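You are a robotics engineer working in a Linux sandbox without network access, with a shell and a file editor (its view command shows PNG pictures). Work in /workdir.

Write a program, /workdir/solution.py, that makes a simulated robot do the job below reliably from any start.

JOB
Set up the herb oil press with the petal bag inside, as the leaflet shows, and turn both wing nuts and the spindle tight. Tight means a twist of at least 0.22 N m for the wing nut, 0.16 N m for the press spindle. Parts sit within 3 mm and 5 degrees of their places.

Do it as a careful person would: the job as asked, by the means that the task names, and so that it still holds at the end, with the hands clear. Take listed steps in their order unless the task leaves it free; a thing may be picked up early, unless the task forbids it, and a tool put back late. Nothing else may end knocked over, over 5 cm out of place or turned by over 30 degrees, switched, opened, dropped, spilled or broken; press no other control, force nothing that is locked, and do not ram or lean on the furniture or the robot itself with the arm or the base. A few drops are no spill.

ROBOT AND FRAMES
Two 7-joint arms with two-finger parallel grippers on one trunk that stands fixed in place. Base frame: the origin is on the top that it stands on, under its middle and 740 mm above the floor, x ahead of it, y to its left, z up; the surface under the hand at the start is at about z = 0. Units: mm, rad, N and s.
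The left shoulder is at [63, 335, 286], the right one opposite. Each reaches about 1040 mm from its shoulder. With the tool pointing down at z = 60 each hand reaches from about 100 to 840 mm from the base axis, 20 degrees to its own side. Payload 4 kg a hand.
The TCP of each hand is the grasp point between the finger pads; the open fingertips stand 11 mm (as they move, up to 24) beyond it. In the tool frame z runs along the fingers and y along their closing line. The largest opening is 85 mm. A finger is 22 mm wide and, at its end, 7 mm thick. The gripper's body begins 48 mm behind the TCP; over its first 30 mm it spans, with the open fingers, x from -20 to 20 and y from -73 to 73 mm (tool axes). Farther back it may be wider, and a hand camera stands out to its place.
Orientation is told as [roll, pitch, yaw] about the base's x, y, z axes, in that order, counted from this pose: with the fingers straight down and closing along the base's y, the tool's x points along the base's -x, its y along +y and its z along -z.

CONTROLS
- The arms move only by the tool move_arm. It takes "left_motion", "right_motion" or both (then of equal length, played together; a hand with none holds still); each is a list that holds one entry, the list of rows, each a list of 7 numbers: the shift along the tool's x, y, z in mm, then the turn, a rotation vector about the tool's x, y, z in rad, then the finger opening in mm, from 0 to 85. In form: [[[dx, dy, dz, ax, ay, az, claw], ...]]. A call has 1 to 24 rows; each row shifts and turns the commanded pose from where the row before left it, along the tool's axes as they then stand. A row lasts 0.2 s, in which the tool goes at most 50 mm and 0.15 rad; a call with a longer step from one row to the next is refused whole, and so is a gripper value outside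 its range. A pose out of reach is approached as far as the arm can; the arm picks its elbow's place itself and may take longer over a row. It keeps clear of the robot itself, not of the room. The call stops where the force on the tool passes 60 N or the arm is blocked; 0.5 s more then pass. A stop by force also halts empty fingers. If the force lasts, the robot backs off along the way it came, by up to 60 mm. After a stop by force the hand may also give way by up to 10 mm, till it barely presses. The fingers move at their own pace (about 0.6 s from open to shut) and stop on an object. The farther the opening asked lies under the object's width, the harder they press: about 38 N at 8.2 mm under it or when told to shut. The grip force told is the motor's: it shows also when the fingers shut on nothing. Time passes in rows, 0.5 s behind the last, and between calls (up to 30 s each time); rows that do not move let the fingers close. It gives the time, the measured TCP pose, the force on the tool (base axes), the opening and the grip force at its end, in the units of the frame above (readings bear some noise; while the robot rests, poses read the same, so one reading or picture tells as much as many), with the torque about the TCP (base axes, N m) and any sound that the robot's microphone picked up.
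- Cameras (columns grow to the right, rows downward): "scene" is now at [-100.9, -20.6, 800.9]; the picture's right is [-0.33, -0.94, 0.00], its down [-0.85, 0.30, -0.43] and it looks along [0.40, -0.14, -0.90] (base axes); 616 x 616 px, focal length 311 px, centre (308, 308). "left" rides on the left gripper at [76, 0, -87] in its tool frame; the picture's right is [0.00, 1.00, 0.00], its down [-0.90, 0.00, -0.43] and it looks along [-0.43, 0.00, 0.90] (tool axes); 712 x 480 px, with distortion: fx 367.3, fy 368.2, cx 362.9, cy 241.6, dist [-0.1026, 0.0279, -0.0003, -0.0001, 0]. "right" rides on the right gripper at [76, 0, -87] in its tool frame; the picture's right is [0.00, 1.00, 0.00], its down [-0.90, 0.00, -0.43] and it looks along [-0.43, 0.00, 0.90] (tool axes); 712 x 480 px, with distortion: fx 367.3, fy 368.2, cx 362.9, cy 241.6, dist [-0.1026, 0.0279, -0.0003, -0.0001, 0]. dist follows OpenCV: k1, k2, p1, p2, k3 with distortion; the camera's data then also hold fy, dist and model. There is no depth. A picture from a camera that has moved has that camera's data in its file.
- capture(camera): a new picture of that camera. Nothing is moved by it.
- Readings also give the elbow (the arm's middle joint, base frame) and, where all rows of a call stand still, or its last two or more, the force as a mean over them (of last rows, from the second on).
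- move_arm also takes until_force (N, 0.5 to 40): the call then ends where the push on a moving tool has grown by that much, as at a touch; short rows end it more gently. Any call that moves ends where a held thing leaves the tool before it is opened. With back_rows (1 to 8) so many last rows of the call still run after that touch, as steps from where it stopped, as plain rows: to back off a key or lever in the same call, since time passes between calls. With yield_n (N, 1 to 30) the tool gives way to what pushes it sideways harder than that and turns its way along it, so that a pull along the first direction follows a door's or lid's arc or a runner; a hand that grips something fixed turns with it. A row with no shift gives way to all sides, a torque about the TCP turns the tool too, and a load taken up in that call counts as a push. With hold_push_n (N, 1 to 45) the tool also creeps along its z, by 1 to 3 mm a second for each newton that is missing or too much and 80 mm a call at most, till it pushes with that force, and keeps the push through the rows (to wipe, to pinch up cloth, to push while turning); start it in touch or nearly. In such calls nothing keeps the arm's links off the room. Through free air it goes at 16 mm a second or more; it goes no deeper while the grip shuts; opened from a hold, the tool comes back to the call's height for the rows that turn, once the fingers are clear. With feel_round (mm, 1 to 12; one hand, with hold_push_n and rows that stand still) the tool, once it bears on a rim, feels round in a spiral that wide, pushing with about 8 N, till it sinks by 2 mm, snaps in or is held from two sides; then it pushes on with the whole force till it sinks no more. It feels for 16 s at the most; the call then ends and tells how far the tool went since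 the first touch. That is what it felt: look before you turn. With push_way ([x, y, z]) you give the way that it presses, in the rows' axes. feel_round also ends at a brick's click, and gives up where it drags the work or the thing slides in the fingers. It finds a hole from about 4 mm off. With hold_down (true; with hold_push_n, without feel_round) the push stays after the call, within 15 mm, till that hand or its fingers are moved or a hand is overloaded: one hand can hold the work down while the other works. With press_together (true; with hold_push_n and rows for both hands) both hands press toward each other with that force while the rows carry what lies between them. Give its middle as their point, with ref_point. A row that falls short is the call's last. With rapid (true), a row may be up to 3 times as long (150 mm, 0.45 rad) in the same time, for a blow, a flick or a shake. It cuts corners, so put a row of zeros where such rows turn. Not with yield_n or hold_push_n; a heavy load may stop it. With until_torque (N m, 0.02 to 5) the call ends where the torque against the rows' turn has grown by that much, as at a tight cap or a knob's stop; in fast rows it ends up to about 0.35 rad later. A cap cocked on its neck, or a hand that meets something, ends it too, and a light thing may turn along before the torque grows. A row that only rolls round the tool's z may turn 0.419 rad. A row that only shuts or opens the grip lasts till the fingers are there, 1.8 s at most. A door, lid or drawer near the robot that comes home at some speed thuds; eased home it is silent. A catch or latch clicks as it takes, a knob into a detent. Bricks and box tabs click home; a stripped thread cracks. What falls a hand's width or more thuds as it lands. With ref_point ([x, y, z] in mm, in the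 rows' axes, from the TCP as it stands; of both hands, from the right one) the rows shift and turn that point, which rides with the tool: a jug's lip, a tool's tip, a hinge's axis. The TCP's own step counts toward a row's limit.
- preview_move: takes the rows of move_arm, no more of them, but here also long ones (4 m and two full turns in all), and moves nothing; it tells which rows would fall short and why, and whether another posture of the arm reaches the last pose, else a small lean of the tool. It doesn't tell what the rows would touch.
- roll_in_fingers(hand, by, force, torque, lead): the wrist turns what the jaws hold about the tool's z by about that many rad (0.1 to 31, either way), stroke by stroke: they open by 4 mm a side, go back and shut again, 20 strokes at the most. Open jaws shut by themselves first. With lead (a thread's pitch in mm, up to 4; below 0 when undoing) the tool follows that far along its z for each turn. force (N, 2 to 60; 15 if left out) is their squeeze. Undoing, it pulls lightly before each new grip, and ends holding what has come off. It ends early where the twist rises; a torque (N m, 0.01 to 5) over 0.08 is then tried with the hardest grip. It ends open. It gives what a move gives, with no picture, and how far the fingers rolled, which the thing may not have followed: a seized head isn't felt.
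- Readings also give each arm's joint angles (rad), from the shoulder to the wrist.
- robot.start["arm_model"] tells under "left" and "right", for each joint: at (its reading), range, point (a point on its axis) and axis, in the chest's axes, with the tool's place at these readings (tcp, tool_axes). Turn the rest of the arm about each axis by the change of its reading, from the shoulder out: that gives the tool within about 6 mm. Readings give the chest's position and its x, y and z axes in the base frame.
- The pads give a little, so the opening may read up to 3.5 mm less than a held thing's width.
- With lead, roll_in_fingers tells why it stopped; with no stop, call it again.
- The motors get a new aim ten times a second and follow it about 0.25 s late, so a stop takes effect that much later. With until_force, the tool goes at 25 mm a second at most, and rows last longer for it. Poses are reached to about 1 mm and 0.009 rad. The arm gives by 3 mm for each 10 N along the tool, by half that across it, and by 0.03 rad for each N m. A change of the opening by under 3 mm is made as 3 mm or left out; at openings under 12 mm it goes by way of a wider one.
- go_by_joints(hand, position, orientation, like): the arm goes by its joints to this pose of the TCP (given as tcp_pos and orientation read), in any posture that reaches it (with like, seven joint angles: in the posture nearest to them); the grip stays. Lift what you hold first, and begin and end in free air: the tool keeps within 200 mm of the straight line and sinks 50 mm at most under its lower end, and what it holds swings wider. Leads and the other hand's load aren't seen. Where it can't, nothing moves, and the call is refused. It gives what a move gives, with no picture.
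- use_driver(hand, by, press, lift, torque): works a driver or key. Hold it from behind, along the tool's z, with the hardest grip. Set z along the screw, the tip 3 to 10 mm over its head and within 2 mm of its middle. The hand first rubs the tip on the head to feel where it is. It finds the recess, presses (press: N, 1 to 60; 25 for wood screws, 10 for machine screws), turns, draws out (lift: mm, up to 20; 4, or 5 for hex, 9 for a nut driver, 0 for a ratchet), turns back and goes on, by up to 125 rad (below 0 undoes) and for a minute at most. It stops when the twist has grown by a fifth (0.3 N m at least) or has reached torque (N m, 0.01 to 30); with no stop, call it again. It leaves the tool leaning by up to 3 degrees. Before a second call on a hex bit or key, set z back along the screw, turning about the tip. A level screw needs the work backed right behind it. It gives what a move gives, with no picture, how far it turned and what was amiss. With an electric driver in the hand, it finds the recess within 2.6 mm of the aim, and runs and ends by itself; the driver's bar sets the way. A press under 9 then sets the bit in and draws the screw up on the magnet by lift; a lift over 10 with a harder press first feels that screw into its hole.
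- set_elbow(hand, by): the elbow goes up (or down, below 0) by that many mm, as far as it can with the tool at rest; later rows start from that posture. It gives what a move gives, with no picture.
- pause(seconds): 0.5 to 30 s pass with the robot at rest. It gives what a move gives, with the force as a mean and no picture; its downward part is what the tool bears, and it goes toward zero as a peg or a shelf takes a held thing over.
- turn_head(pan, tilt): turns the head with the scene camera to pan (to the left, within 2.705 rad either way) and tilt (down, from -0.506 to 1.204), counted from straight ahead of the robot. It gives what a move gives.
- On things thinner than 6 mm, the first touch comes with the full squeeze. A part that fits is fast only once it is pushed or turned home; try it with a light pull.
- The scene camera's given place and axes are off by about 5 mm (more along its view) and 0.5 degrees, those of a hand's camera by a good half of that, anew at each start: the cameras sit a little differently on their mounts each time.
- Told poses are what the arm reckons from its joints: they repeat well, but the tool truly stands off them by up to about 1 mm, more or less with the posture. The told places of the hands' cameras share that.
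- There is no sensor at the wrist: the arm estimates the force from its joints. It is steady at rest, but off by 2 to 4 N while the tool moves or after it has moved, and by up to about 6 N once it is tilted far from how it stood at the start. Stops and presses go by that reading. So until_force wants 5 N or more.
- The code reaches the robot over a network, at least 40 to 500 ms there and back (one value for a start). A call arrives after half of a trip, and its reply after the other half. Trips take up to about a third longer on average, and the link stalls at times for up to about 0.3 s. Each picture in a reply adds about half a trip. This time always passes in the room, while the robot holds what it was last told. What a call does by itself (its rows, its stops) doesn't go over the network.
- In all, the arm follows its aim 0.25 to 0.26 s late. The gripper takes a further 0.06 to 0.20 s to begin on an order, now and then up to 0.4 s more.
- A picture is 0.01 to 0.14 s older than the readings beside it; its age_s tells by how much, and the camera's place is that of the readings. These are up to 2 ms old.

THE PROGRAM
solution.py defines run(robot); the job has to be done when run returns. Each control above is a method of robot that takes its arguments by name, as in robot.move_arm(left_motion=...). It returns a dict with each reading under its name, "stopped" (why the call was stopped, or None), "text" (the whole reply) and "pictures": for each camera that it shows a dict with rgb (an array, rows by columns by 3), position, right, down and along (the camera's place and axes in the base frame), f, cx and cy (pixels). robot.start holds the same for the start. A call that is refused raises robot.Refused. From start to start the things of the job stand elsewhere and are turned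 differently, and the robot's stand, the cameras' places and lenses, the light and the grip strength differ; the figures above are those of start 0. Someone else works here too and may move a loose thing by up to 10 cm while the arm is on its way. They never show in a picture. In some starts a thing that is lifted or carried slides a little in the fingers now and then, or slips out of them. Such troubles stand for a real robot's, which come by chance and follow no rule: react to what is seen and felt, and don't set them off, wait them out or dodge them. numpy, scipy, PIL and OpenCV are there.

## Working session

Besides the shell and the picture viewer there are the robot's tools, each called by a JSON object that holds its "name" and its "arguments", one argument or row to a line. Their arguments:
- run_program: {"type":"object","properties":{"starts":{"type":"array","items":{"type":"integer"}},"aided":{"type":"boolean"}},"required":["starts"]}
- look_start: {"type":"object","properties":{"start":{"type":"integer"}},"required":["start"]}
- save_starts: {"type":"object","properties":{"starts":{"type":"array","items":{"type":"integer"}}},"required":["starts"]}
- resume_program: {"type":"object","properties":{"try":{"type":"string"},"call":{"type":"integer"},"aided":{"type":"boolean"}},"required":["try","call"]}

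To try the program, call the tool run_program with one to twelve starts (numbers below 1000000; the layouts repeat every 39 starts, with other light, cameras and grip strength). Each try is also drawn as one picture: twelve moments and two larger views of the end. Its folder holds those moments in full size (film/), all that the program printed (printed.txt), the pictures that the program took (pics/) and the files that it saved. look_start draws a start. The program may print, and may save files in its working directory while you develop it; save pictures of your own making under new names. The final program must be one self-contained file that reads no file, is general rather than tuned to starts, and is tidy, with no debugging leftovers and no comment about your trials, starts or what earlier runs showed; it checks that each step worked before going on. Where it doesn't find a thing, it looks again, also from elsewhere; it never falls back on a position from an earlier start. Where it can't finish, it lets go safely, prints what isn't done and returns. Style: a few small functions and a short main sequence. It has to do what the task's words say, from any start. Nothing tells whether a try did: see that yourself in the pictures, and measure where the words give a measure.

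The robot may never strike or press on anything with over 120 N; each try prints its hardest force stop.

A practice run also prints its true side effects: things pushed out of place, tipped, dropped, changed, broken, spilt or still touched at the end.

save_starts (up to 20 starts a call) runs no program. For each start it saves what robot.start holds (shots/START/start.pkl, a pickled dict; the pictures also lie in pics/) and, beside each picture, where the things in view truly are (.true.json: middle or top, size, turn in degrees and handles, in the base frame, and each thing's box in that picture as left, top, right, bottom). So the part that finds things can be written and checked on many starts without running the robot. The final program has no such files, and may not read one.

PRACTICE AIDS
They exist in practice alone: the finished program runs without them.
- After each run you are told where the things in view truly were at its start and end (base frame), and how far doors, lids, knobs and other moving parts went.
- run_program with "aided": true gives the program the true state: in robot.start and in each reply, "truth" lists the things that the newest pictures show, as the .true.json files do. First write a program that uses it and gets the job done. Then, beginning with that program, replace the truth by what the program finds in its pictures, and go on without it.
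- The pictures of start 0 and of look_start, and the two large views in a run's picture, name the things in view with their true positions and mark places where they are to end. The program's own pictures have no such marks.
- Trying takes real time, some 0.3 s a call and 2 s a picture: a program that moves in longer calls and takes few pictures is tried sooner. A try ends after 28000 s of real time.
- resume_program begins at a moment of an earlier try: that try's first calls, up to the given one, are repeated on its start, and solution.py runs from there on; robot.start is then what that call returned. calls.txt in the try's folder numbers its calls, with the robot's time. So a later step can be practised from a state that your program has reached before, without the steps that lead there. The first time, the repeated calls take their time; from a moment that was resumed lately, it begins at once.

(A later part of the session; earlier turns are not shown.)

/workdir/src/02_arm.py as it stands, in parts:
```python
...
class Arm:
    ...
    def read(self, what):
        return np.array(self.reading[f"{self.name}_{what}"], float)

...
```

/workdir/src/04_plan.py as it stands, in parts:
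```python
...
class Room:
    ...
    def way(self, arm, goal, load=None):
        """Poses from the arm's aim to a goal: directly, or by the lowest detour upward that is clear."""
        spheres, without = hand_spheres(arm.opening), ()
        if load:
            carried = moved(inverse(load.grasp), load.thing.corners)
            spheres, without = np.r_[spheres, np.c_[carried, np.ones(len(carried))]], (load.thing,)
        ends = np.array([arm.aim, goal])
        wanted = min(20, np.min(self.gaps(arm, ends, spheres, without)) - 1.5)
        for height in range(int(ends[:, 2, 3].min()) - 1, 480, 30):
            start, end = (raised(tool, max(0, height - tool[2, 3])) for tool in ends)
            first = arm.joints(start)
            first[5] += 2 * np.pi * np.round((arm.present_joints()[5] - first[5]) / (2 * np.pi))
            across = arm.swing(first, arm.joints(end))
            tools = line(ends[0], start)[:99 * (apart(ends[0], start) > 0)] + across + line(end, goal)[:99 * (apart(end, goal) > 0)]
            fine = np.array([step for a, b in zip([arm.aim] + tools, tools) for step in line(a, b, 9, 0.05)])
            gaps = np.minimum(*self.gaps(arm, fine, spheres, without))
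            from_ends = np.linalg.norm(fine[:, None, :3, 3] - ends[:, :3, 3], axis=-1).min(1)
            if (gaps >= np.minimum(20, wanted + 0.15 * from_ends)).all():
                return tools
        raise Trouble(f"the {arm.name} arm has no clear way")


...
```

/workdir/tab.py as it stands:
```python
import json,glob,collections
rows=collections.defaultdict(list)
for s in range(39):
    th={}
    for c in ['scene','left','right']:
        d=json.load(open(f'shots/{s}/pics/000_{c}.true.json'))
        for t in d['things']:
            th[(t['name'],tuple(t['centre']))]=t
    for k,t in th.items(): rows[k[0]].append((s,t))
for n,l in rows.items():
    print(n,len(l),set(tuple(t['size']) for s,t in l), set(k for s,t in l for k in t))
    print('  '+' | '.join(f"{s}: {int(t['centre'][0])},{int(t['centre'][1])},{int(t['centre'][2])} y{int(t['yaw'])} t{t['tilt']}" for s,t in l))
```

```bash
cd /workdir && cat runs/007_start35/printed.txt | cut -c1-400; ls runs/007_start35 runs/007_start35/*; python tab.py | head -60
```

```text
  #1 t1.4 l 3  p[541.3,5.9,418.7] o[-0.003,-0.005,-0.002] F[0.4,-1.6,-2.0] Tz-0.08 op85.0/85.2 g0.1 q[0.6,0.8,-0.1,0.3,0.0,2.1,2.5]   [0.8|1]
  #2 t8.7 l go_by_joints {'position': [330.0,400.0,400.0],'orientation': [0.0,0.0,3.14],'like': [-0.24,-0.09,0.0,1.65,0.0,1.59,0.24]} p[330.3,399.9,400.2] o[0.004,0.002,-3.14] F[1.5,-0.9,0.4] Tz-0.04 op/85.2 g0.1 q[-0.2,-0.1,0.0,1.6,0.0,1.6,0.3]   [4.8|6]
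  #3 t9.9 r 3  p[382.9,-496.1,420.8] o[-0.002,-0.002,0.0] F[0.4,0.8,-2.5] Tz-0.05 op85.0/85.2 g0.0 q[0.0,0.1,0.6,1.4,-0.1,1.7,-2.6]   [1.1|7]
  #4 t18.8 r go_by_joints {'position': [330.0,-400.0,400.0],'orientation': [0.0,0.0,3.14],'like': [-0.23,-0.09,0.0,1.64,0.0,1.59,0.23]} p[330.0,-399.8,399.6] o[0.001,0.002,3.138] F[-1.1,0.7,-0.5] Tz-0.03 op/85.2 g0.1 q[-0.2,-0.1,0.0,1.6,0.0,1.6,0.3]   [5.6|12]
plan dish 248 6.1 ('left', 4.5, 20.5, [[-0.07, 0.11, -0.99], [-35.61, -23.92, 35.38]]) 3.6
  #5 t25.4 l 12  p[176.9,119.5,88.0] o[-0.003,-0.135,2.093] F[3.2,-0.9,-2.0] Tz0.04 op20.5/20.8 g0.0 q[0.7,0.4,-0.4,2.3,0.3,0.6,-0.3]   [3.9|20]
  #6 t26.8 l 4  p[174.0,124.9,43.1] o[0.0,-0.134,2.093] F[0.5,-0.1,0.9] Tz0.01 op20.5/20.8 g0.2 q[0.8,0.5,-0.3,2.4,0.4,0.4,-0.4]   [1.3|21]
  #7 t27.8 l 1  p[173.9,125.6,43.5] o[0.002,-0.133,2.093] F[-0.1,-0.6,0.7] Tz-0.03 op0.0/4.8 g20.2 q[0.8,0.5,-0.3,2.4,0.4,0.4,-0.4]   [1.1|22]
  #8 t28.9 l 3  p[173.8,124.6,89.0] o[0.002,-0.133,2.093] F[0.4,-0.6,-1.5] Tz-0.17 op0.0/4.8 g20.7 q[0.7,0.4,-0.5,2.3,0.3,0.6,-0.3]   [1.9|24]
[([209.0, 148.0, 68.0], -85.0, 0), ([271.0, 188.0, 5.0], -89.0, 0)]
Traceback (most recent call last):
  File "solution.py", line 543, in run
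    do('dish',0,spins(base@pose(10*Z)),5,arms[:1])
    ~~^^^^^^^^^^^^^^^^^^^^^^^^^^^^^^^^^^^^^^^^^^^^
  File "solution.py", line 542, in do
    th=room.all(kind)[i]; load,p=plan(room,arms,th,places); pick(room,load); print(robot.true(kind)); lower(room,load,p,entry); release(load); print(robot.true(kind)); robot.capture(camera=load.arm.name)
                                                                                                      ~~~~~^^^^^^^^^^^^^^^^^^^
  File "solution.py", line 530, in lower
    arm.follow(room.way(arm,raised(tool,entry+25),load)); arm.straight(raised(tool,entry+5),10)
               ~~~~~~~~^^^^^^^^^^^^^^^^^^^^^^^^^^^^^^^^
  File "solution.py", line 366, in way
    raise Trouble(f"the {arm.name} arm has no clear way")
<run_path>.Trouble: the left arm has no clear way
runs/007_start35/calls.txt
runs/007_start35/film.png
runs/007_start35/log.pkl
runs/007_start35/printed.txt
runs/007_start35/solution.py

runs/007_start35:
calls.txt
film
film.png
log.pkl
pics
printed.txt
solution.py

runs/007_start35/film:
00_0s.png
01_0s.png
02_9s.png
03_9s.png
04_9s.png
05_19s.png
06_19s.png
07_25s.png
08_25s.png
09_25s.png
10_29s.png
11_29s.png

runs/007_start35/pics:
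000_left.json
000_left.png
000_right.json
000_right.png
000_scene.json
000_scene.png
press base 39 {(180.0, 120.0, 140.0)} {'size', 'yaw', 'centre', 'tilt', 'name', 'foot_top_z', 'box'}
  0: 238,-148,70 y-90 t0 | 1: 238,2,70 y-90 t0 | 2: 238,-148,70 y-90 t0 | 3: 238,-48,70 y-90 t0 | 4: 238,-148,70 y-90 t0 | 5: 238,-148,70 y-90 t0 | 6: 238,-148,70 y-90 t0 | 7: 238,-48,70 y-90 t0 | 8: 238,-148,70 y-90 t0 | 9: 238,52,70 y-90 t0 | 10: 238,-98,70 y-90 t0 | 11: 238,52,70 y-90 t0 | 12: 238,-48,70 y-90 t0 | 13: 238,-148,70 y-90 t0 | 14: 238,-148,70 y-90 t0 | 15: 238,-148,70 y-90 t0 | 16: 238,-148,70 y-90 t0 | 17: 238,-98,70 y-90 t0 | 18: 238,-148,70 y-90 t0 | 19: 238,-148,70 y-90 t0 | 20: 238,-148,70 y-90 t0 | 21: 238,-148,70 y-90 t0 | 22: 238,-148,70 y-90 t0 | 23: 238,-48,70 y-90 t0 | 24: 238,-48,70 y-90 t0 | 25: 238,-148,70 y-90 t0 | 26: 238,-48,70 y-90 t0 | 27: 326,46,70 y-6 t0 | 28: 238,-48,70 y-90 t0 | 29: 238,-148,70 y-90 t0 | 30: 255,-152,70 y-4 t0 | 31: 238,-148,70 y-90 t0 | 32: 238,-148,70 y-90 t0 | 33: 238,-148,70 y-90 t0 | 34: 238,-148,70 y-90 t0 | 35: 238,-98,70 y-90 t0 | 36: 238,-48,70 y-90 t0 | 37: 238,-148,70 y-90 t0 | 38: 238,-48,70 y-90 t0
drip dish 39 {(90.0, 90.0, 26.0)} {'size', 'yaw', 'centre', 'tilt', 'name', 'foot_top_z'}
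  0: 197,63,22 y-84 t0 | 1: 198,254,22 y-92 t0 | 2: 190,104,22 y-94 t0 | 3: 205,197,22 y-92 t0 | 4: 209,107,22 y-82 t0 | 5: 189,99,22 y-88 t0 | 6: 191,113,22 y-100 t0 | 7: 212,199,22 y-87 t0 | 8: 184,115,22 y-94 t0 | 9: 216,303,22 y-88 t0 | 10: 202,137,22 y-88 t0 | 11: 202,346,22 y-95 t0 | 12: 210,194,22 y-90 t0 | 13: 180,112,22 y-98 t0 | 14: 192,100,22 y-86 t0 | 15: 185,98,22 y-99 t0 | 16: 185,88,22 y-81 t0 | 17: 194,138,22 y-93 t0 | 18: 200,92,22 y-82 t0 | 19: 213,92,22 y-90 t0 | 20: 198,67,22 y-82 t0 | 21: 177,88,22 y-93 t0 | 22: 199,80,22 y-80 t0 | 23: 198,194,22 y-91 t0 | 24: 197,204,22 y-90 t0 | 25: 178,93,22 y-98 t0 | 26: 199,197,22 y-89 t0 | 27: 281,297,22 y-90 t0 | 28: 213,192,22 y-90 t0 | 29: 180,98,22 y-98 t0 | 30: 200,90,22 y-89 t0 | 31: 183,90,22 y-89 t0 | 32: 186,83,22 y-92 t0 | 33: 193,112,22 y-97 t0 | 34: 197,84,22 y-87 t0 | 35: 212,147,22 y-89 t0 | 36: 206,196,22 y-89 t0 | 37: 191,106,22 y-97 t0 | 38: 213,192,22 y-90 t0
perforated cylinder 39 {(58.0, 58.0, 64.0)} {'size', 'yaw', 'centre', 'tilt', 'name', 'foot_top_z'}
  0: 364,199,41 y157 t0 | 1: 371,385,41 y-10 t0 | 2: 208,203,41 y-94 t0 | 3: 218,297,41 y-92 t0 | 4: 377,260,41 y104 t0 | 5: 195,199,41 y-88 t0 | 6: 219,210,41 y-100 t0 | 7: 218,299,41 y-87 t0 | 8: 201,214,41 y-94 t0 | 9: 354,367,41 y85 t0 | 10: 209,237,41 y-88 t0 | 11: 221,445,41 y-95 t0 | 12: 221,294,41 y-90 t0 | 13: 203,210,41 y-98 t0 | 14: 194,201,41 y-86 t0 | 15: 211,195,41 y-99 t0 | 16: 180,188,41 y-81 t0 | 17: 209,237,41 y-93 t0 | 18: 403,155,38 y-118 t15 | 19: 403,240,38 y57 t15 | 20: 401,130,38 y116 t14 | 21: 193,187,41 y-93 t0 | 22: 263,264,39 y-90 t17 | 23: 209,294,41 y-91 t0 | 24: 207,304,41 y-90 t0 | 25: 202,190,41 y-98 t0 | 26: 207,297,41 y-89 t0 | 27: 384,394,41 y-6 t0 | 28: 223,292,41 y-90 t0 | 29: 380,166,41 y81 t0 | 30: 208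,190,41 y-89 t0 | 31: 285,185,41 y82 t0 | 32: 200,183,41 y-92 t0 | 33: 215,210,41 y-97 t0 | 34: 202,184,41 y-87 t0 | 35: 220,247,41 y-89 t0 | 36: 214,297,41 y-89 t0 | 37: 213,205,41 y-97 t0 | 38: 223,292,41 y-90 t0
petal bag 39 {(46.0, 46.0, 36.0)} {'size', 'yaw', 'centre', 'tilt', 'name', 'foot_top_z', 'box'}
  0: 303,25,27 y-8 t0 | 1: 426,286,23 y-108 t78 | 2: 403,159,23 y47 t23 | 3: 332,213,27 y-65 t0 | 4: 350,143,27 y-111 t0 | 5: 325,176,27 y-84 t0 | 6: 307,82,27 y-100 t0 | 7: 392,306,27 y-173 t0 | 8: 336,86,27 y123 t0 | 9: 305,449,27 y-72 t0 | 10: 332,84,27 y-63 t0 | 11: 325,416,27 y-69 t0 | 12: 376,166,27 y5 t0 | 13: 289,35,27 y-173 t0 | 14: 370,48,27 y-73 t0 | 15: 309,27,27 y87 t0 | 16: 388,144,23 y60 t22 | 17: 367,204,27 y90 t0 | 18: 299,247,27 y68 t0 | 19: 385,0,23 y-121 t27 | 20: 300,114,27 y-160 t0 | 21: 345,135,27 y-30 t0 | 22: 327,185,27 y83 t0 | 23: 368,79,23 y52 t78 | 24: 350,197,27 y-62 t0 | 25: 322,24,27 y76 t0 | 26: 424,354,23 y-81 t78 | 27: 465,496,23 y-5 t100 | 28: 308,223,27 y-176 t0 | 29: 306,44,27 y100 t0 | 30: 351,56,27 y152 t0 | 31: 348,71,27 y16 t0 | 32: 291,32,27 y31 t0 | 33: 319,56,27 y-86 t0 | 34: 306,162,27 y129 t0 | 35: 381,135,27 y-176 t0 | 36: 380,105,23 y-97 t21 | 37: 364,60,27 y85 t0 | 38: 350,383,23 y-56 t78
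wooden piston 39 {(50.0, 50.0, 46.0)} {'size', 'yaw', 'centre', 'tilt', 'name', 'foot_top_z', 'box'}
  0: 383,110,32 y-11 t0 | 1: 342,188,32 y10 t0 | 2: 367,266,29 y-151 t16 | 3: 343,338,32 y107 t0 | 4: 296,215,32 y-78 t0 | 5: 339,251,32 y149 t0 | 6: 383,226,32 y-123 t0 | 7: 375,116,30 y-31 t21 | 8: 319,258,32 y-24 t0 | 9: 416,458,30 y48 t22 | 10: 410,208,29 y-50 t16 | 11: 337,244,30 y3 t23 | 12: 321,317,32 y83 t0 | 13: 393,133,29 y126 t17 | 14: 311,153,32 y7 t0 | 15: 319,223,32 y64 t0 | 16: 310,254,32 y-170 t0 | 17: 333,288,32 y-51 t0 | 18: 380,41,32 y-178 t0 | 19: 315,247,32 y178 t0 | 20: 327,225,32 y2 t0 | 21: 328,221,32 y33 t0 | 22: 354,14,30 y165 t20 | 23: 338,281,32 y-174 t0 | 24: 368,331,32 y125 t0 | 25: 311,140,32 y-149 t0 | 26: 340,209,32 y-40 t0 | 27: 402,270,32 y-70 t0 | 28: 348,317,32 y-59 t0 | 29: 306,212,32 y4 t0 | 30: 331,266,29 y153 t17 | 31: 368,145,32 y-74 t0 | 32: 379,116,32 y-16 t0 | 33: 353,193,32 y41 t0 | 34: 370,242,32 y-176 t0 | 35: 418,226,29 y-116 t17 | 36: 384,321,32 y75 t0 | 37: 353,175,32 y13 t0 | 38: 359,149,32 y67 t0
crossbar 39 {(172.0, 30.0, 14.0)} {'size', 'yaw', 'centre', 'tilt', 'name', 'foot_top_z', 'box'}
  0: 336,-549,22 y23 t5 | 1: 344,-394,21 y-23 t11 | 2: 273,-508,24 y0 t0 | 3: 273,-408,24 y0 t0 | 4: 273,-508,24 y0 t0 | 5: 392,-443,16 y89 t0 | 6: 273,-508,24 y0 t0 | 7: 273,-408,24 y0 t0 | 8: 273,-508,24 y0 t0 | 9: 276,-310,24 y4 t0 | 10: 373,-461,19 y-34 t5 | 11: 273,-308,24 y0 t0 | 12: 333,-378,23 y-170 t5 | 13: 273,-508,24 y0 t0 | 14: 273,-508,24 y0 t0 | 15: 273,-508,24 y0 t0 | 16: 351,-539,16 y84 t0 | 17: 273,-458,24 y0 t0 | 18: 306,-510,23 y78 t17 | 19: 273,-508,24 y0 t0 | 20: 273,-508,24 y0 t0 | 21: 267,-508,24 y0 t0 | 22: 349,-548,13 y178 t26 | 23: 378,-435,16 y-156 t0 | 24: 332,-458,13 y176 t17 | 25: 330,-508,23 y161 t5 |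 26: 339,-448,20 y-28 t9 | 27: 373,-308,24 y0 t0 | 28: 337,-440,23 y-147 t5 | 29: 273,-508,24 y0 t0 | 30: 331,-545,20 y-125 t19 | 31: 319,-545,23 y-24 t13 | 32: 273,-508,24 y0 t0 | 33: 273,-508,24 y0 t0 | 34: 365,-537,20 y-162 t5 | 35: 273,-458,24 y0 t0 | 36: 357,-447,15 y-163 t13 | 37: 273,-508,24 y0 t0 | 38: 274,-409,24 y-2 t0
spacer sleeve 78 {(18.0, 18.0, 50.0)} {'size', 'yaw', 'centre', 'tilt', 'name', 'foot_top_z', 'box'}
  0: 195,-375,34 y-93 t0 | 0: 277,-459,34 y50 t0 | 1: 311,-119,9 y-180 t90 | 1: 260,-283,34 y25 t0 | 2: 387,-513,34 y-85 t0 | 2: 398,-393,34 y104 t0 | 3: 310,-263,34 y118 t0 | 3: 339,-336,34 y-107 t0 | 4: 287,-580,9 y0 t90 | 4: 451,-411,9 y-93 t90 | 5: 197,-346,34 y-92 t0 | 5: 308,-402,34 y-127 t0 | 6: 356,-452,34 y-35 t0 | 6: 273,-353,34 y-90 t0 | 7: 370,-219,34 y-112 t0 | 7: 386,-364,34 y-167 t0 | 8: 324,-448,34 y-94 t0 | 8: 305,-577,9 y-2 t90 | 9: 398,-277,34 y-135 t0 | 9: 315,-380,9 y14 t90 | 10: 316,-268,34 y38 t0 | 10: 270,-283,34 y-89 t0 | 11: 348,-381,9 y0 t90 | 11: 395,-292,34 y-151 t0 | 12: 394,-201,34 y-32 t0 | 12: 279,-223,34 y-92 t0 | 13: 198,-353,34 y-90 t0 | 13: 322,-400,34 y62 t0 | 14: 288,-299,25 y82 t0 | 14: 399,-322,34 y113 t0 | 15: 375,-339,34 y-3 t0 | 15: 320,-332,34 y-37 t0 | 16: 323,-339,34 y100 t0 | 16: 289,-398,34 y-172 t0 | 17: 282,-381,34 y160 t0 | 17: 315,-223,9 y-180 t90 | 18: 368,-430,34 y-63 t0 | 18: 376,-533,34 y95 t0 | 19: 331,-434,34 y89 t0 | 19: 407,-377,34 y-173 t0 | 20: 198,-353,34 y-90 t0 | 20: 395,-377,34 y122 t0 | 21: 349,-312,34 y-56 t0 | 21: 306,-282,9 y-7 t90 | 22: 370,-446,34 y-152 t0 | 22: 333,-449,34 y19 t0 | 23: 388,-183,9 y179 t90 | 23: 311,-182,9 y0 t90 | 24: 375,-395,34 y54 t0 | 24: 267,-378,34 y-17 t0 | 25: 401,-282,9 y-176 t90 | 25: 397,-436,34 y-138 t0 | 26: 246,-371,34 y8 t0 | 26: 351,-366,34 y-107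 t0 | 27: 387,-270,34 y-178 t0 | 27: 402,-123,34 y-179 t0 | 28: 203,-281,34 y-90 t0 | 28: 301,-204,9 y3 t90 | 29: 198,-353,34 y-90 t0 | 29: 391,-315,34 y-147 t0 | 30: 198,-353,34 y-90 t0 | 30: 303,-279,9 y1 t90 | 31: 362,-327,34 y-92 t0 | 31: 401,-350,34 y-80 t0 | 32: 371,-458,34 y-85 t0 | 32: 319,-369,34 y-141 t0 | 33: 368,-311,34 y92 t0 | 33: 309,-453,34 y168 t0 | 34: 349,-331,34 y166 t0 | 34: 387,-340,34 y-126 t0 | 35: 287,-416,34 y109 t0 | 35: 351,-265,34 y160 t0 | 36: 391,-230,34 y113 t0 | 36: 330,-231,34 y-176 t0 | 37: 290,-458,34 y-54 t0 | 37: 273,-353,34 y-90 t0 | 38: 304,-214,34 y-26 t0 | 38: 400,-226,34 y-54 t0
wing nut 68 {(42.0, 18.0, 23.0)} {'size', 'yaw', 'centre', 'tilt', 'name', 'foot_top_z', 'box'}
  0: 335,-354,18 y34 t90 | 1: 188,-278,21 y0 t0 | 1: 290,-319,18 y179 t90 | 2: 382,-451,18 y-30 t90 | 3: 188,-328,21 y0 t0 | 3: 338,-454,11 y173 t81 | 4: 281,-451,18 y33 t90 | 5: 322,-548,18 y-27 t104 | 5: 332,-454,18 y-23 t90 | 6: 266,-457,18 y46 t90 | 6: 418,-456,9 y-8 t90 | 7: 397,-330,18 y1 t90 | 7: 397,-265,18 y-36 t90 | 8: 188,-428,21 y0 t0 | 8: 253,-460,18 y-111 t90 | 9: 186,-235,21 y4 t0 | 9: 298,-262,18 y-158 t90 | 10: 186,-360,21 y1 t0 | 10: 363,-266,18 y-122 t90 | 11: 305,-247,18 y-8 t90 | 11: 403,-158,18 y-105 t90 | 12: 191,-295,21 y-2 t0 | 12: 419,-291,13 y-39 t66 | 13: 305,-313,18 y16 t90 | 13: 314,-438,18 y-7 t90 | 14: 387,-458,18 y-3 t90 | 14: 386,-391,18 y71 t90 | 15: 273,-428,21 y0 t0 | 16: 188,-428,21 y0 t0 | 16: 250,-467,18 y63 t90 | 17: 188,-378,21 y0 t0 | 17: 302,-295,18 y149 t90 | 18: 416,-472,9 y-13 t90 | 19: 273,-428,21 y0 t0 | 20: 392,-448,18 y58 t90 | 20: 323,-391,18 y56 t90 | 21: 303,-554,11 y-170 t82 | 22: 189,-414,21 y-2 t0 | 22: 362,-324,18 y-7 t90 | 23: 300,-330,18 y-89 t90 | 23: 320,-248,18 y78 t90 | 24: 188,-328,21 y0 t0 | 24: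 355,-242,18 y-14 t90 | 25: 188,-428,21 y0 t0 | 25: 322,-323,18 y-96 t90 | 26: 276,-332,18 y173 t90 | 26: 408,-369,18 y172 t91 | 27: 436,-259,18 y103 t90 | 27: 419,-166,18 y163 t90 | 28: 193,-356,21 y0 t0 | 28: 278,-357,21 y0 t0 | 29: 327,-449,18 y-102 t90 | 29: 388,-457,18 y-104 t90 | 30: 188,-428,21 y0 t0 | 30: 371,-322,18 y-106 t90 | 31: 307,-330,18 y145 t90 | 32: 286,-561,9 y137 t90 | 33: 304,-297,9 y-82 t90 | 33: 388,-359,18 y153 t90 | 34: 359,-469,18 y159 t90 | 35: 188,-378,21 y0 t0 | 35: 273,-378,21 y0 t0 | 36: 192,-329,21 y2 t0 | 36: 320,-336,18 y116 t90 | 37: 376,-454,18 y-162 t90 | 37: 336,-330,18 y-2 t90 | 38: 192,-326,21 y-2 t0 | 38: 347,-218,18 y94 t90
press spindle 39 {(46.0, 46.0, 84.0)} {'size', 'yaw', 'centre', 'tilt', 'name', 'foot_top_z', 'box'}
  0: 378,-450,25 y-95 t75 | 1: 388,-285,20 y-91 t83 | 2: 357,-297,21 y96 t67 | 3: 420,-327,21 y-52 t67 | 4: 384,-371,25 y-104 t75 | 5: 295,-279,20 y130 t83 | 6: 420,-386,21 y77 t67 | 7: 322,-230,25 y-17 t75 | 8: 423,-296,24 y-2 t94 | 9: 349,-147,25 y-170 t75 | 10: 378,-328,25 y59 t75 | 11: 394,-222,22 y-36 t69 | 12: 319,-253,25 y-94 t75 | 13: 396,-431,25 y-112 t75 | 14: 328,-347,25 y19 t75 | 15: 334,-430,25 y148 t75 | 16: 358,-388,51 y180 t0 | 17: 410,-388,21 y5 t67 | 18: 355,-352,25 y64 t75 | 19: 357,-311,21 y42 t67 | 20: 316,-312,21 y120 t67 | 21: 299,-399,25 y96 t75 | 22: 361,-380,51 y178 t0 | 23: 349,-351,25 y179 t75 | 24: 354,-325,25 y-171 t75 | 25: 358,-388,51 y180 t0 | 26: 441,-339,20 y-43 t83 | 27: 483,-100,21 y85 t67 | 28: 351,-294,25 y68 t75 | 29: 320,-364,25 y30 t75 | 30: 321,-404,25 y-138 t75 | 31: 420,-405,21 y13 t67 | 32: 295,-268,16 y112 t75 | 33: 405,-451,20 y170 t83 | 34: 315,-392,25 y161 t75 | 35: 358,-338,51 y180 t0 | 36: 415,-315,21 y18 t67 | 37: 302,-407,25 y-117 t75 | 38: 439,-331,20 y36 t83
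press leaflet 39 {(420.0, 193.0, 265.0)} {'size', 'yaw', 'centre', 'tilt', 'name', 'foot_top_z', 'box'}
  0: 528,-148,133 y-90 t0 | 1: 525,-1,133 y-89 t0 | 2: 528,-212,133 y-89 t0 | 3: 533,-27,133 y-90 t0 | 4: 533,-165,133 y-89 t0 | 5: 521,-44,133 y-90 t0 | 6: 526,-53,133 y-89 t0 | 7: 528,-48,133 y-90 t0 | 8: 528,-148,133 y-90 t0 | 9: 528,52,133 y-90 t0 | 10: 528,-98,133 y-90 t0 | 11: 528,52,133 y-90 t0 | 12: 528,-48,133 y-90 t0 | 13: 523,-140,133 y-90 t0 | 14: 527,-136,133 y-89 t0 | 15: 529,-100,133 y-89 t0 | 16: 530,-109,133 y-90 t0 | 17: 529,-39,133 y-88 t0 | 18: 534,-163,133 y-90 t0 | 19: 533,-134,133 y-90 t0 | 20: 526,-151,133 y-89 t0 | 21: 520,-67,133 y-90 t0 | 22: 528,-148,133 y-90 t0 | 23: 528,-48,133 y-90 t0 | 24: 524,-44,133 y-90 t0 | 25: 528,-148,133 y-90 t0 | 26: 534,-36,133 y-90 t0 | 27: 631,12,133 y-90 t0 | 28: 534,-136,133 y-89 t0 | 29: 528,-148,133 y-90 t0 | 30: 530,-166,133 y-89 t0 | 31: 528,-148,133 y-90 t0 | 32: 526,-152,133 y-91 t0 | 33: 527,-88,133 y-91 t0 | 34: 524,-137,133 y-89 t0 | 35: 525,-98,133 y-91 t0 | 36: 528,-48,133 y-90 t0 | 37: 528,-159,133 y-90 t0 | 38: 528,-48,133 y-90 t0
screw board 39 {(240.0, 270.0, 37.0)} {'size', 'yaw', 'centre', 'tilt', 'name', 'foot_top_z', 'box'}
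  0: 267,-453,19 y-93 t0 | 1: 273,-278,19 y-90 t0 | 2: 273,-428,19 y-90 t0 | 3: 273,-328,19 y-90 t0 | 4: 273,-428,19 y-90 t0 | 5: 269,-424,19 y-92 t0 | 6: 273,-428,19 y-90 t0 | 7: 273,-328,19 y-90 t0 | 8: 273,-428,19 y-90 t0 | 9: 271,-230,19 y-86 t0 | 10: 271,-358,19 y-89 t0 | 11: 273,-228,19 y-90 t0 | 12: 276,-298,19 y-92 t0 | 13: 273,-428,19 y-90 t0 | 14: 273,-428,19 y-90 t0 | 15: 273,-428,19 y-90 t0 | 16: 273,-428,19 y-90 t0 | 17: 273,-378,19 y-90 t0 | 18: 269,-429,19 y-86 t0 | 19: 273,-428,19 y-90 t0 | 20: 273,-428,19 y-90 t0 | 21: 268,-428,19 y-90 t0 | 22: 274,-417,19 y-92 t0 | 23: 273,-328,19 y-90 t0 | 24: 273,-328,19 y-90 t0 | 25: 273,-428,19 y-90 t0 | 26: 273,-328,19 y-90 t0 | 27: 373,-228,19 y-90 t0 | 28: 278,-357,19 y-90 t0 | 29: 273,-428,19 y-90 t0 | 30: 273,-428,19 y-90 t0 | 31: 278,-432,19 y-91 t0 | 32: 273,-428,19 y-90 t0 | 33: 273,-428,19 y-90 t0 | 34: 269,-435,19 y-90 t0 | 35: 273,-378,19 y-90 t0 | 36: 277,-326,19 y-88 t0 | 37: 273,-428,19 y-90 t0 | 38: 277,-329,19 y-92 t0
dish board 30 {(240.0, 270.0, 9.0)} {'size', 'yaw', 'centre', 'tilt', 'name', 'foot_top_z', 'box'}
  0: 252,109,5 y-84 t0 | 1: 259,291,5 y-92 t0 | 2: 253,140,5 y-94 t0 | 3: 266,235,5 y-92 t0 | 4: 263,155,5 y-82 t0 | 5: 247,141,5 y-88 t0 | 6: 257,142,5 y-100 t0 | 7: 270,242,5 y-87 t0 | 8: 246,150,5 y-94 t0 | 9: 274,344,5 y-88 t0 | 10: 261,178,5 y-88 t0 | 11: 265,380,5 y-95 t0 | 12: 271,234,5 y-90 t0 | 13: 245,144,5 y-98 t0 | 15: 251,128,5 y-99 t0 | 17: 256,174,5 y-93 t0 | 19: 273,132,5 y-90 t0 | 20: 251,115,5 y-82 t0 | 23: 258,233,5 y-91 t0 | 24: 257,244,5 y-90 t0 | 25: 243,124,5 y-98 t0 | 26: 258,238,5 y-89 t0 | 27: 341,337,5 y-90 t0 | 28: 273,232,5 y-90 t0 | 29: 245,129,5 y-98 t0 | 30: 259,131,5 y-89 t0 | 31: 242,132,5 y-89 t0 | 34: 255,127,5 y-87 t0 | 36: 265,238,5 y-89 t0 | 37: 256,139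,5 y-97 t0
```

View /workdir/start0/pics/000_scene.png

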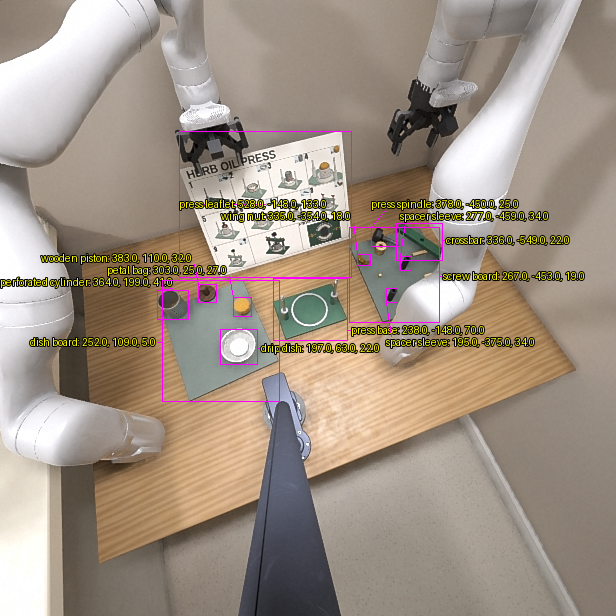

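```bash
cd /workdir && python - <<'E'
s=open('src/04_plan.py').read()
s=s.replace("""        for height in range(int(ends[:, 2, 3].min()) - 1, 480, 30):
""","""        for margin, height in product((20, 10, 3), range(int(ends[:, 2, 3].min()) - 1, 480, 30)):
""").replace("np.minimum(20, wanted + 0.15 * from_ends)","np.minimum(margin, wanted + 0.15 * from_ends)")
open('src/04_plan.py','w').write(s)
E
cat src/01_shapes.py src/02_arm.py src/04_plan.py dev/exp1.py > solution.py
```

```text
(no output)
```

{"name": "run_program", "arguments": {
  "starts": [35],
  "aided": true
}}

```text
start 35: the program crashed; ended at 70 s after 20 calls; force stops 0; side effects: press cage is still touched; picture: runs/008_start35/film.png
truly, at the start (base frame, mm): press base middle [238.0, -98.0, 70.0], turned -90.0 degrees; drip dish middle [212.0, 147.0, 22.0], turned -89.0 degrees; perforated cylinder middle [220.0, 247.0, 41.0], turned -89.0 degrees; petal bag middle [381.0, 135.0, 27.0], turned -176.0 degrees; wooden piston middle [418.0, 226.0, 29.0], turned -116.0 degrees; crossbar middle [273.0, -458.0, 24.0], turned 0.0 degrees; spacer sleeve middle [287.0, -416.0, 34.0], turned 109.0 degrees; spacer sleeve middle [351.0, -265.0, 34.0], turned 160.0 degrees; wing nut middle [188.0, -378.0, 21.0], turned 0.0 degrees; wing nut middle [273.0, -378.0, 21.0], turned 0.0 degrees; press spindle middle [358.0, -338.0, 51.0], turned 180.0 degrees; press leaflet middle [525.0, -98.0, 133.0], turned -91.0 degrees; screw board middle [273.0, -378.0, 19.0], turned -90.0 degrees
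truly, at the end (base frame, mm): press base middle [238.0, -98.0, 70.0], turned -90.0 degrees; drip dish middle [247.0, -100.0, 28.0], turned -106.0 degrees; perforated cylinder middle [237.0, -96.0, 88.0], turned -119.0 degrees; petal bag middle [381.0, 135.0, 27.0], turned -176.0 degrees; wooden piston middle [418.0, 226.0, 29.0], turned -116.0 degrees; crossbar middle [273.0, -458.0, 24.0], turned 0.0 degrees; spacer sleeve middle [287.0, -416.0, 34.0], turned 109.0 degrees; spacer sleeve middle [351.0, -265.0, 34.0], turned 160.0 degrees; wing nut middle [188.0, -378.0, 21.0], turned 0.0 degrees; wing nut middle [273.0, -378.0, 21.0], turned 0.0 degrees; press spindle middle [358.0, -338.0, 51.0], turned 180.0 degrees; press leaflet middle [525.0, -98.0, 133.0], turned -91.0 degrees; screw board middle [273.0, -378.0, 19.0], turned -90.0 degrees; dish board middle [271.0, 188.0, 5.0], turned -89.0 degrees
, 0.0], [0.0, 1.0, 0.0], [0.0, 0.0, 1.0]]
head pan, tilt: [-0.164, 1.087]
felt [ 9.81 -3.27  2.96]
  #13 t54.9 l 1  p[204.8,-111.8,46.4] o[-0.033,-0.134,1.787] F[2.2,0.8,-0.2] Tz0.05 op14.5/14.8 g0.0 q[1.0,0.8,-0.5,1.6,0.5,0.9,-0.3]   [2.1|67]
  #14 t56.0 l 3  p[204.5,-116.3,87.8] o[-0.026,-0.136,1.785] F[1.0,0.4,-0.5] Tz-0.01 op14.5/14.8 g0.0 q[1.0,0.8,-0.5,1.6,0.4,1.0,-0.3]   [1.0|68]
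[([247.0, -100.0, 28.0], -106.0, 4), ([271.0, 188.0, 5.0], -89.0, 0)]
  #15 capture left  [0.9]
plan cylinder 300 3.1 ('left', 58, 74, [[-0.13, 0.22, -0.97], [1.97, -3.42, 61.72]]) 3.6
  #16 t63.0 l 13  p[226.8,235.8,111.0] o[0.01,-0.272,2.091] F[1.4,-1.6,1.8] Tz-0.08 op74.0/74.0 g0.1 q[0.3,0.3,-0.4,2.4,0.3,0.8,0.1]   [5.4|78]
  #17 t64.4 l 3  p[220.8,245.6,66.8] o[0.009,-0.27,2.091] F[1.5,-1.1,1.3] Tz-0.13 op74.0/74.0 g0.0 q[0.4,0.5,-0.3,2.4,0.4,0.6,-0.0]   [1.6|79]
  #18 t65.4 l 1  p[221.0,245.6,67.0] o[0.009,-0.269,2.091] F[1.4,-1.1,1.7] Tz-0.13 op48.0/58.0 g22.0 q[0.4,0.5,-0.3,2.4,0.4,0.6,-0.0]   [1.4|81]
  #19 t66.5 l 3  p[221.2,245.3,112.8] o[0.007,-0.265,2.091] F[1.5,-0.7,-1.8] Tz0.07 op48.0/58.0 g21.5 q[0.3,0.3,-0.4,2.4,0.3,0.8,0.1]   [1.9|83]
[([220.0, 247.0, 87.0], -89.0, 0)]
  #20 t70.4 l 15  p[237.2,-98.8,114.1] o[0.019,-0.271,1.562] F[1.1,0.2,-0.6] Tz0.14 op48.0/58.0 g21.6 q[0.9,0.8,-0.6,1.4,0.5,1.3,0.0]   [5.3|88]
Traceback (most recent call last):
  File "solution.py", line 544, in run
    do('cylinder',0,spins(base@pose(13*Z)),23,arms[:1])
    ~~^^^^^^^^^^^^^^^^^^^^^^^^^^^^^^^^^^^^^^^^^^^^^^^^^
  File "solution.py", line 542, in do
    th=room.all(kind)[i]; load,p=plan(room,arms,th,places); pick(room,load); print(robot.true(kind)); lower(room,load,p,entry); release(load); print(robot.true(kind)); robot.capture(camera=load.arm.name)
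                                                                                                      ~~~~~^^^^^^^^^^^^^^^^^^^
  File "solution.py", line 530, in lower
    arm.follow(room.way(arm,raised(tool,entry+25),load)); arm.straight(raised(tool,entry+5),10)
    ~~~~~~~~~~^^^^^^^^^^^^^^^^^^^^^^^^^^^^^^^^^^^^^^^^^^
  File "solution.py", line 295, in follow
    raise Trouble(f"the {self.name} arm did not get through: {stopped or 'it fell short'}")
<run_path>.Trouble: the left arm did not get through: it fell short
```

```bash
cd /workdir && cat runs/008_start35/printed.txt | cut -c1-330 | head -50
```

```text
  #1 t1.4 l 3  p[541.3,5.9,419.0] o[-0.003,-0.005,-0.002] F[0.4,-1.7,-2.4] Tz-0.1 op85.0/85.2 g0.1 q[0.6,0.8,-0.1,0.3,0.0,2.1,2.5]   [1.3|1]
  #2 t8.8 l go_by_joints {'position': [330.0,400.0,400.0],'orientation': [0.0,0.0,3.14],'like': [-0.24,-0.09,0.0,1.65,0.0,1.59,0.24]} p[329.8,399.7,400.0] o[0.002,0.002,-3.138] F[1.9,-0.9,0.3] Tz-0.01 op/85.2 g0.1 q[-0.1,-0.1,0.1,1.6,0.0,1.6,0.2]   [5.6|7]
  #3 t9.9 r 3  p[383.0,-496.1,420.5] o[-0.002,-0.002,0.0] F[0.5,1.0,-2.3] Tz-0.06 op85.0/85.2 g0.0 q[0.0,0.1,0.6,1.4,-0.1,1.7,-2.6]   [1.2|8]
  #4 t18.9 r go_by_joints {'position': [330.0,-400.0,400.0],'orientation': [0.0,0.0,3.14],'like': [-0.23,-0.09,0.0,1.64,0.0,1.59,0.23]} p[329.8,-400.3,399.9] o[0.001,0.002,3.138] F[-0.4,0.7,-0.5] Tz-0.01 op/85.2 g0.1 q[-0.1,-0.1,0.1,1.6,0.0,1.6,0.2]   [5.6|14]
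plan dish 248 6.1 ('left', 4.5, 20.5, [[-0.07, 0.11, -0.99], [-35.61, -23.92, 35.38]]) 3.3
  #5 t25.9 l 12  p[177.9,119.2,88.8] o[-0.003,-0.133,2.089] F[1.9,-1.3,-1.0] Tz-0.05 op20.5/20.8 g0.0 q[0.7,0.4,-0.5,2.3,0.3,0.6,-0.3]   [5.0|22]
  #6 t27.3 l 4  p[174.6,124.8,43.5] o[-0.002,-0.134,2.089] F[1.0,-0.5,0.5] Tz0.02 op20.5/20.8 g0.0 q[0.8,0.5,-0.3,2.4,0.4,0.4,-0.5]   [1.3|23]
  #7 t28.3 l 1  p[174.5,124.8,43.8] o[-0.002,-0.132,2.089] F[1.2,-0.5,0.6] Tz0.01 op0.0/4.8 g20.0 q[0.8,0.5,-0.3,2.4,0.4,0.4,-0.5]   [1.3|24]
  #8 t29.5 l 3  p[175.1,125.0,89.1] o[-0.002,-0.132,2.089] F[1.2,-1.2,-2.0] Tz-0.12 op0.0/4.3 g20.4 q[0.7,0.4,-0.5,2.3,0.3,0.6,-0.3]   [1.7|26]
[([210.0, 149.0, 66.0], -88.0, 2), ([271.0, 188.0, 5.0], -89.0, 0)]
  #9 t33.7 l 12  p[194.1,-108.8,74.0] o[0.0,-0.136,1.827] F[1.3,-0.5,-0.9] Tz-0.05 op0.0/4.3 g20.7 q[1.0,0.8,-0.5,1.6,0.4,1.0,-0.3]   [5.4|32]
  #10 t34.7 l 2  p[193.6,-108.6,53.9] o[0.002,-0.136,1.827] F[0.5,-0.4,1.1] Tz-0.07 op0.0/4.3 g20.7 q[1.0,0.8,-0.5,1.6,0.4,0.9,-0.3]   [1.9|34]
  #11 t36.1 l 5 {'until_force': 6} p[193.8,-109.2,50.2] o[0.0,-0.136,1.827] F[0.1,0.0,2.0] Tz-0.07 op0.0/4.3 g20.3 q[1.0,0.8,-0.5,1.6,0.4,0.9,-0.3] stopped in row 4 (left hand): the force on the tool changed by as much as was asked; the commanded pose now lies on the row's line,as far along as the tool got  [1.8|36]
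lowered dish [-2.64  1.05  5.32] stopped in row 4 (left hand): the force on the tool changed by as much as was asked; the commanded pose now lies on the row's line, as far along as the tool got
  #12 t53.3 l 2 {'hold_push_n': 8,'feel_round': 5,'push_way': [0.14,0.0,0.99]} p[204.7,-111.8,46.5] o[-0.031,-0.133,1.787] F[2.9,0.3,5.2] Tz0.04 op0.0/4.8 g19.9 q[1.0,0.8,-0.5,1.6,0.5,0.9,-0.3]  {'the left tool went since the first touch': [10.9,-2.6,-3.9]} [28.9|65]
t_opening: 85.2
right_grasp_force: 0.0
right_joint angles: [-0.147, -0.089, 0.099, 1.646, 0.01, 1.583, 0.241]
right_elbow: [23.0, -330.0, 705.0]
left joints allow a turn about the tool's z of: [3.84, -3.665]
the left tool went since the first touch: [10.9, -2.6, -3.9]
chest position: [-0.1, -0.0, 285.8]
chest axes: [[1.0, 0.0, 0.0], [0.0, 1.0, 0.0], [0.0, 0.0, 1.0]]
head pan, tilt: [-0.164, 1.087]
felt [ 9.81 -3.27  2.96]
  #13 t54.9 l 1  p[204.8,-111.8,46.4] o[-0.033,-0.134,1.787] F[2.2,0.8,-0.2] Tz0.05 op14.5/14.8 g0.0 q[1.0,0.8,-0.5,1.6,0.5,0.9,-0.3]   [2.1|67]
  #14 t56.0 l 3  p[204.5,-116.3,87.8] o[-0.026,-0.136,1.785] F[1.0,0.4,-0.5] Tz-0.01 op14.5/14.8 g0.0 q[1.0,0.8,-0.5,1.6,0.4,1.0,-0.3]   [1.0|68]
[([247.0, -100.0, 28.0], -106.0, 4), ([271.0, 188.0, 5.0], -89.0, 0)]
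  #15 capture left  [0.9]
plan cylinder 300 3.1 ('left', 58, 74, [[-0.13, 0.22, -0.97], [1.97, -3.42, 61.72]]) 3.6
  #16 t63.0 l 13  p[226.8,235.8,111.0] o[0.01,-0.272,2.091] F[1.4,-1.6,1.8] Tz-0.08 op74.0/74.0 g0.1 q[0.3,0.3,-0.4,2.4,0.3,0.8,0.1]   [5.4|78]
  #17 t64.4 l 3  p[220.8,245.6,66.8] o[0.009,-0.27,2.091] F[1.5,-1.1,1.3] Tz-0.13 op74.0/74.0 g0.0 q[0.4,0.5,-0.3,2.4,0.4,0.6,-0.0]   [1.6|79]
  #18 t65.4 l 1  p[221.0,245.6,67.0] o[0.009,-0.269,2.091] F[1.4,-1.1,1.7] Tz-0.13 op48.0/58.0 g22.0 q[0.4,0.5,-0.3,2.4,0.4,0.6,-0.0]   [1.4|81]
  #19 t66.5 l 3  p[221.2,245.3,112.8] o[0.007,-0.265,2.091] F[1.5,-0.7,-1.8] Tz0.07 op48.0/58.0 g21.5 q[0.3,0.3,-0.4,2.4,0.3,0.8,0.1]   [1.9|83]
[([220.0, 247.0, 87.0], -89.0, 0)]
  #20 t70.4 l 15  p[237.2,-98.8,114.1] o[0.019,-0.271,1.562] F[1.1,0.2,-0.6] Tz0.14 op48.0/58.0 g21.6 q[0.9,0.8,-0.6,1.4,0.5,1.3,0.0]   [5.3|88]
Traceback (most recent call last):
  File "solution.py", line 544, in run
    do('cylinder',0,spins(base@pose(13*Z)),23,arms[:1])
    ~~^^^^^^^^^^^^^^^^^^^^^^^^^^^^^^^^^^^^^^^^^^^^^^^^^
  File "solution.py", line 542, in do
    th=room.all(kind)[i]; load,p=plan(room,arms,th,places); pick(room,load); print(robot.true(kind)); lower(room,load,p,entry); release(load); print(robot.true(kind)); robot.capture(camera=load.arm.name)
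                                                                                                      ~~~~~^^^^^^^^^^^^^^^^^^^
  File "solution.py", line 530, in lower
    arm.follow(room.way(arm,raised(tool,entry+25),load)); arm.straight(raised(tool,entry+5),10)
    ~~~~~~~~~~^^^^^^^^^^^^^^^^^^^^^^^^^^^^^^^^^^^^^^^^^^
```

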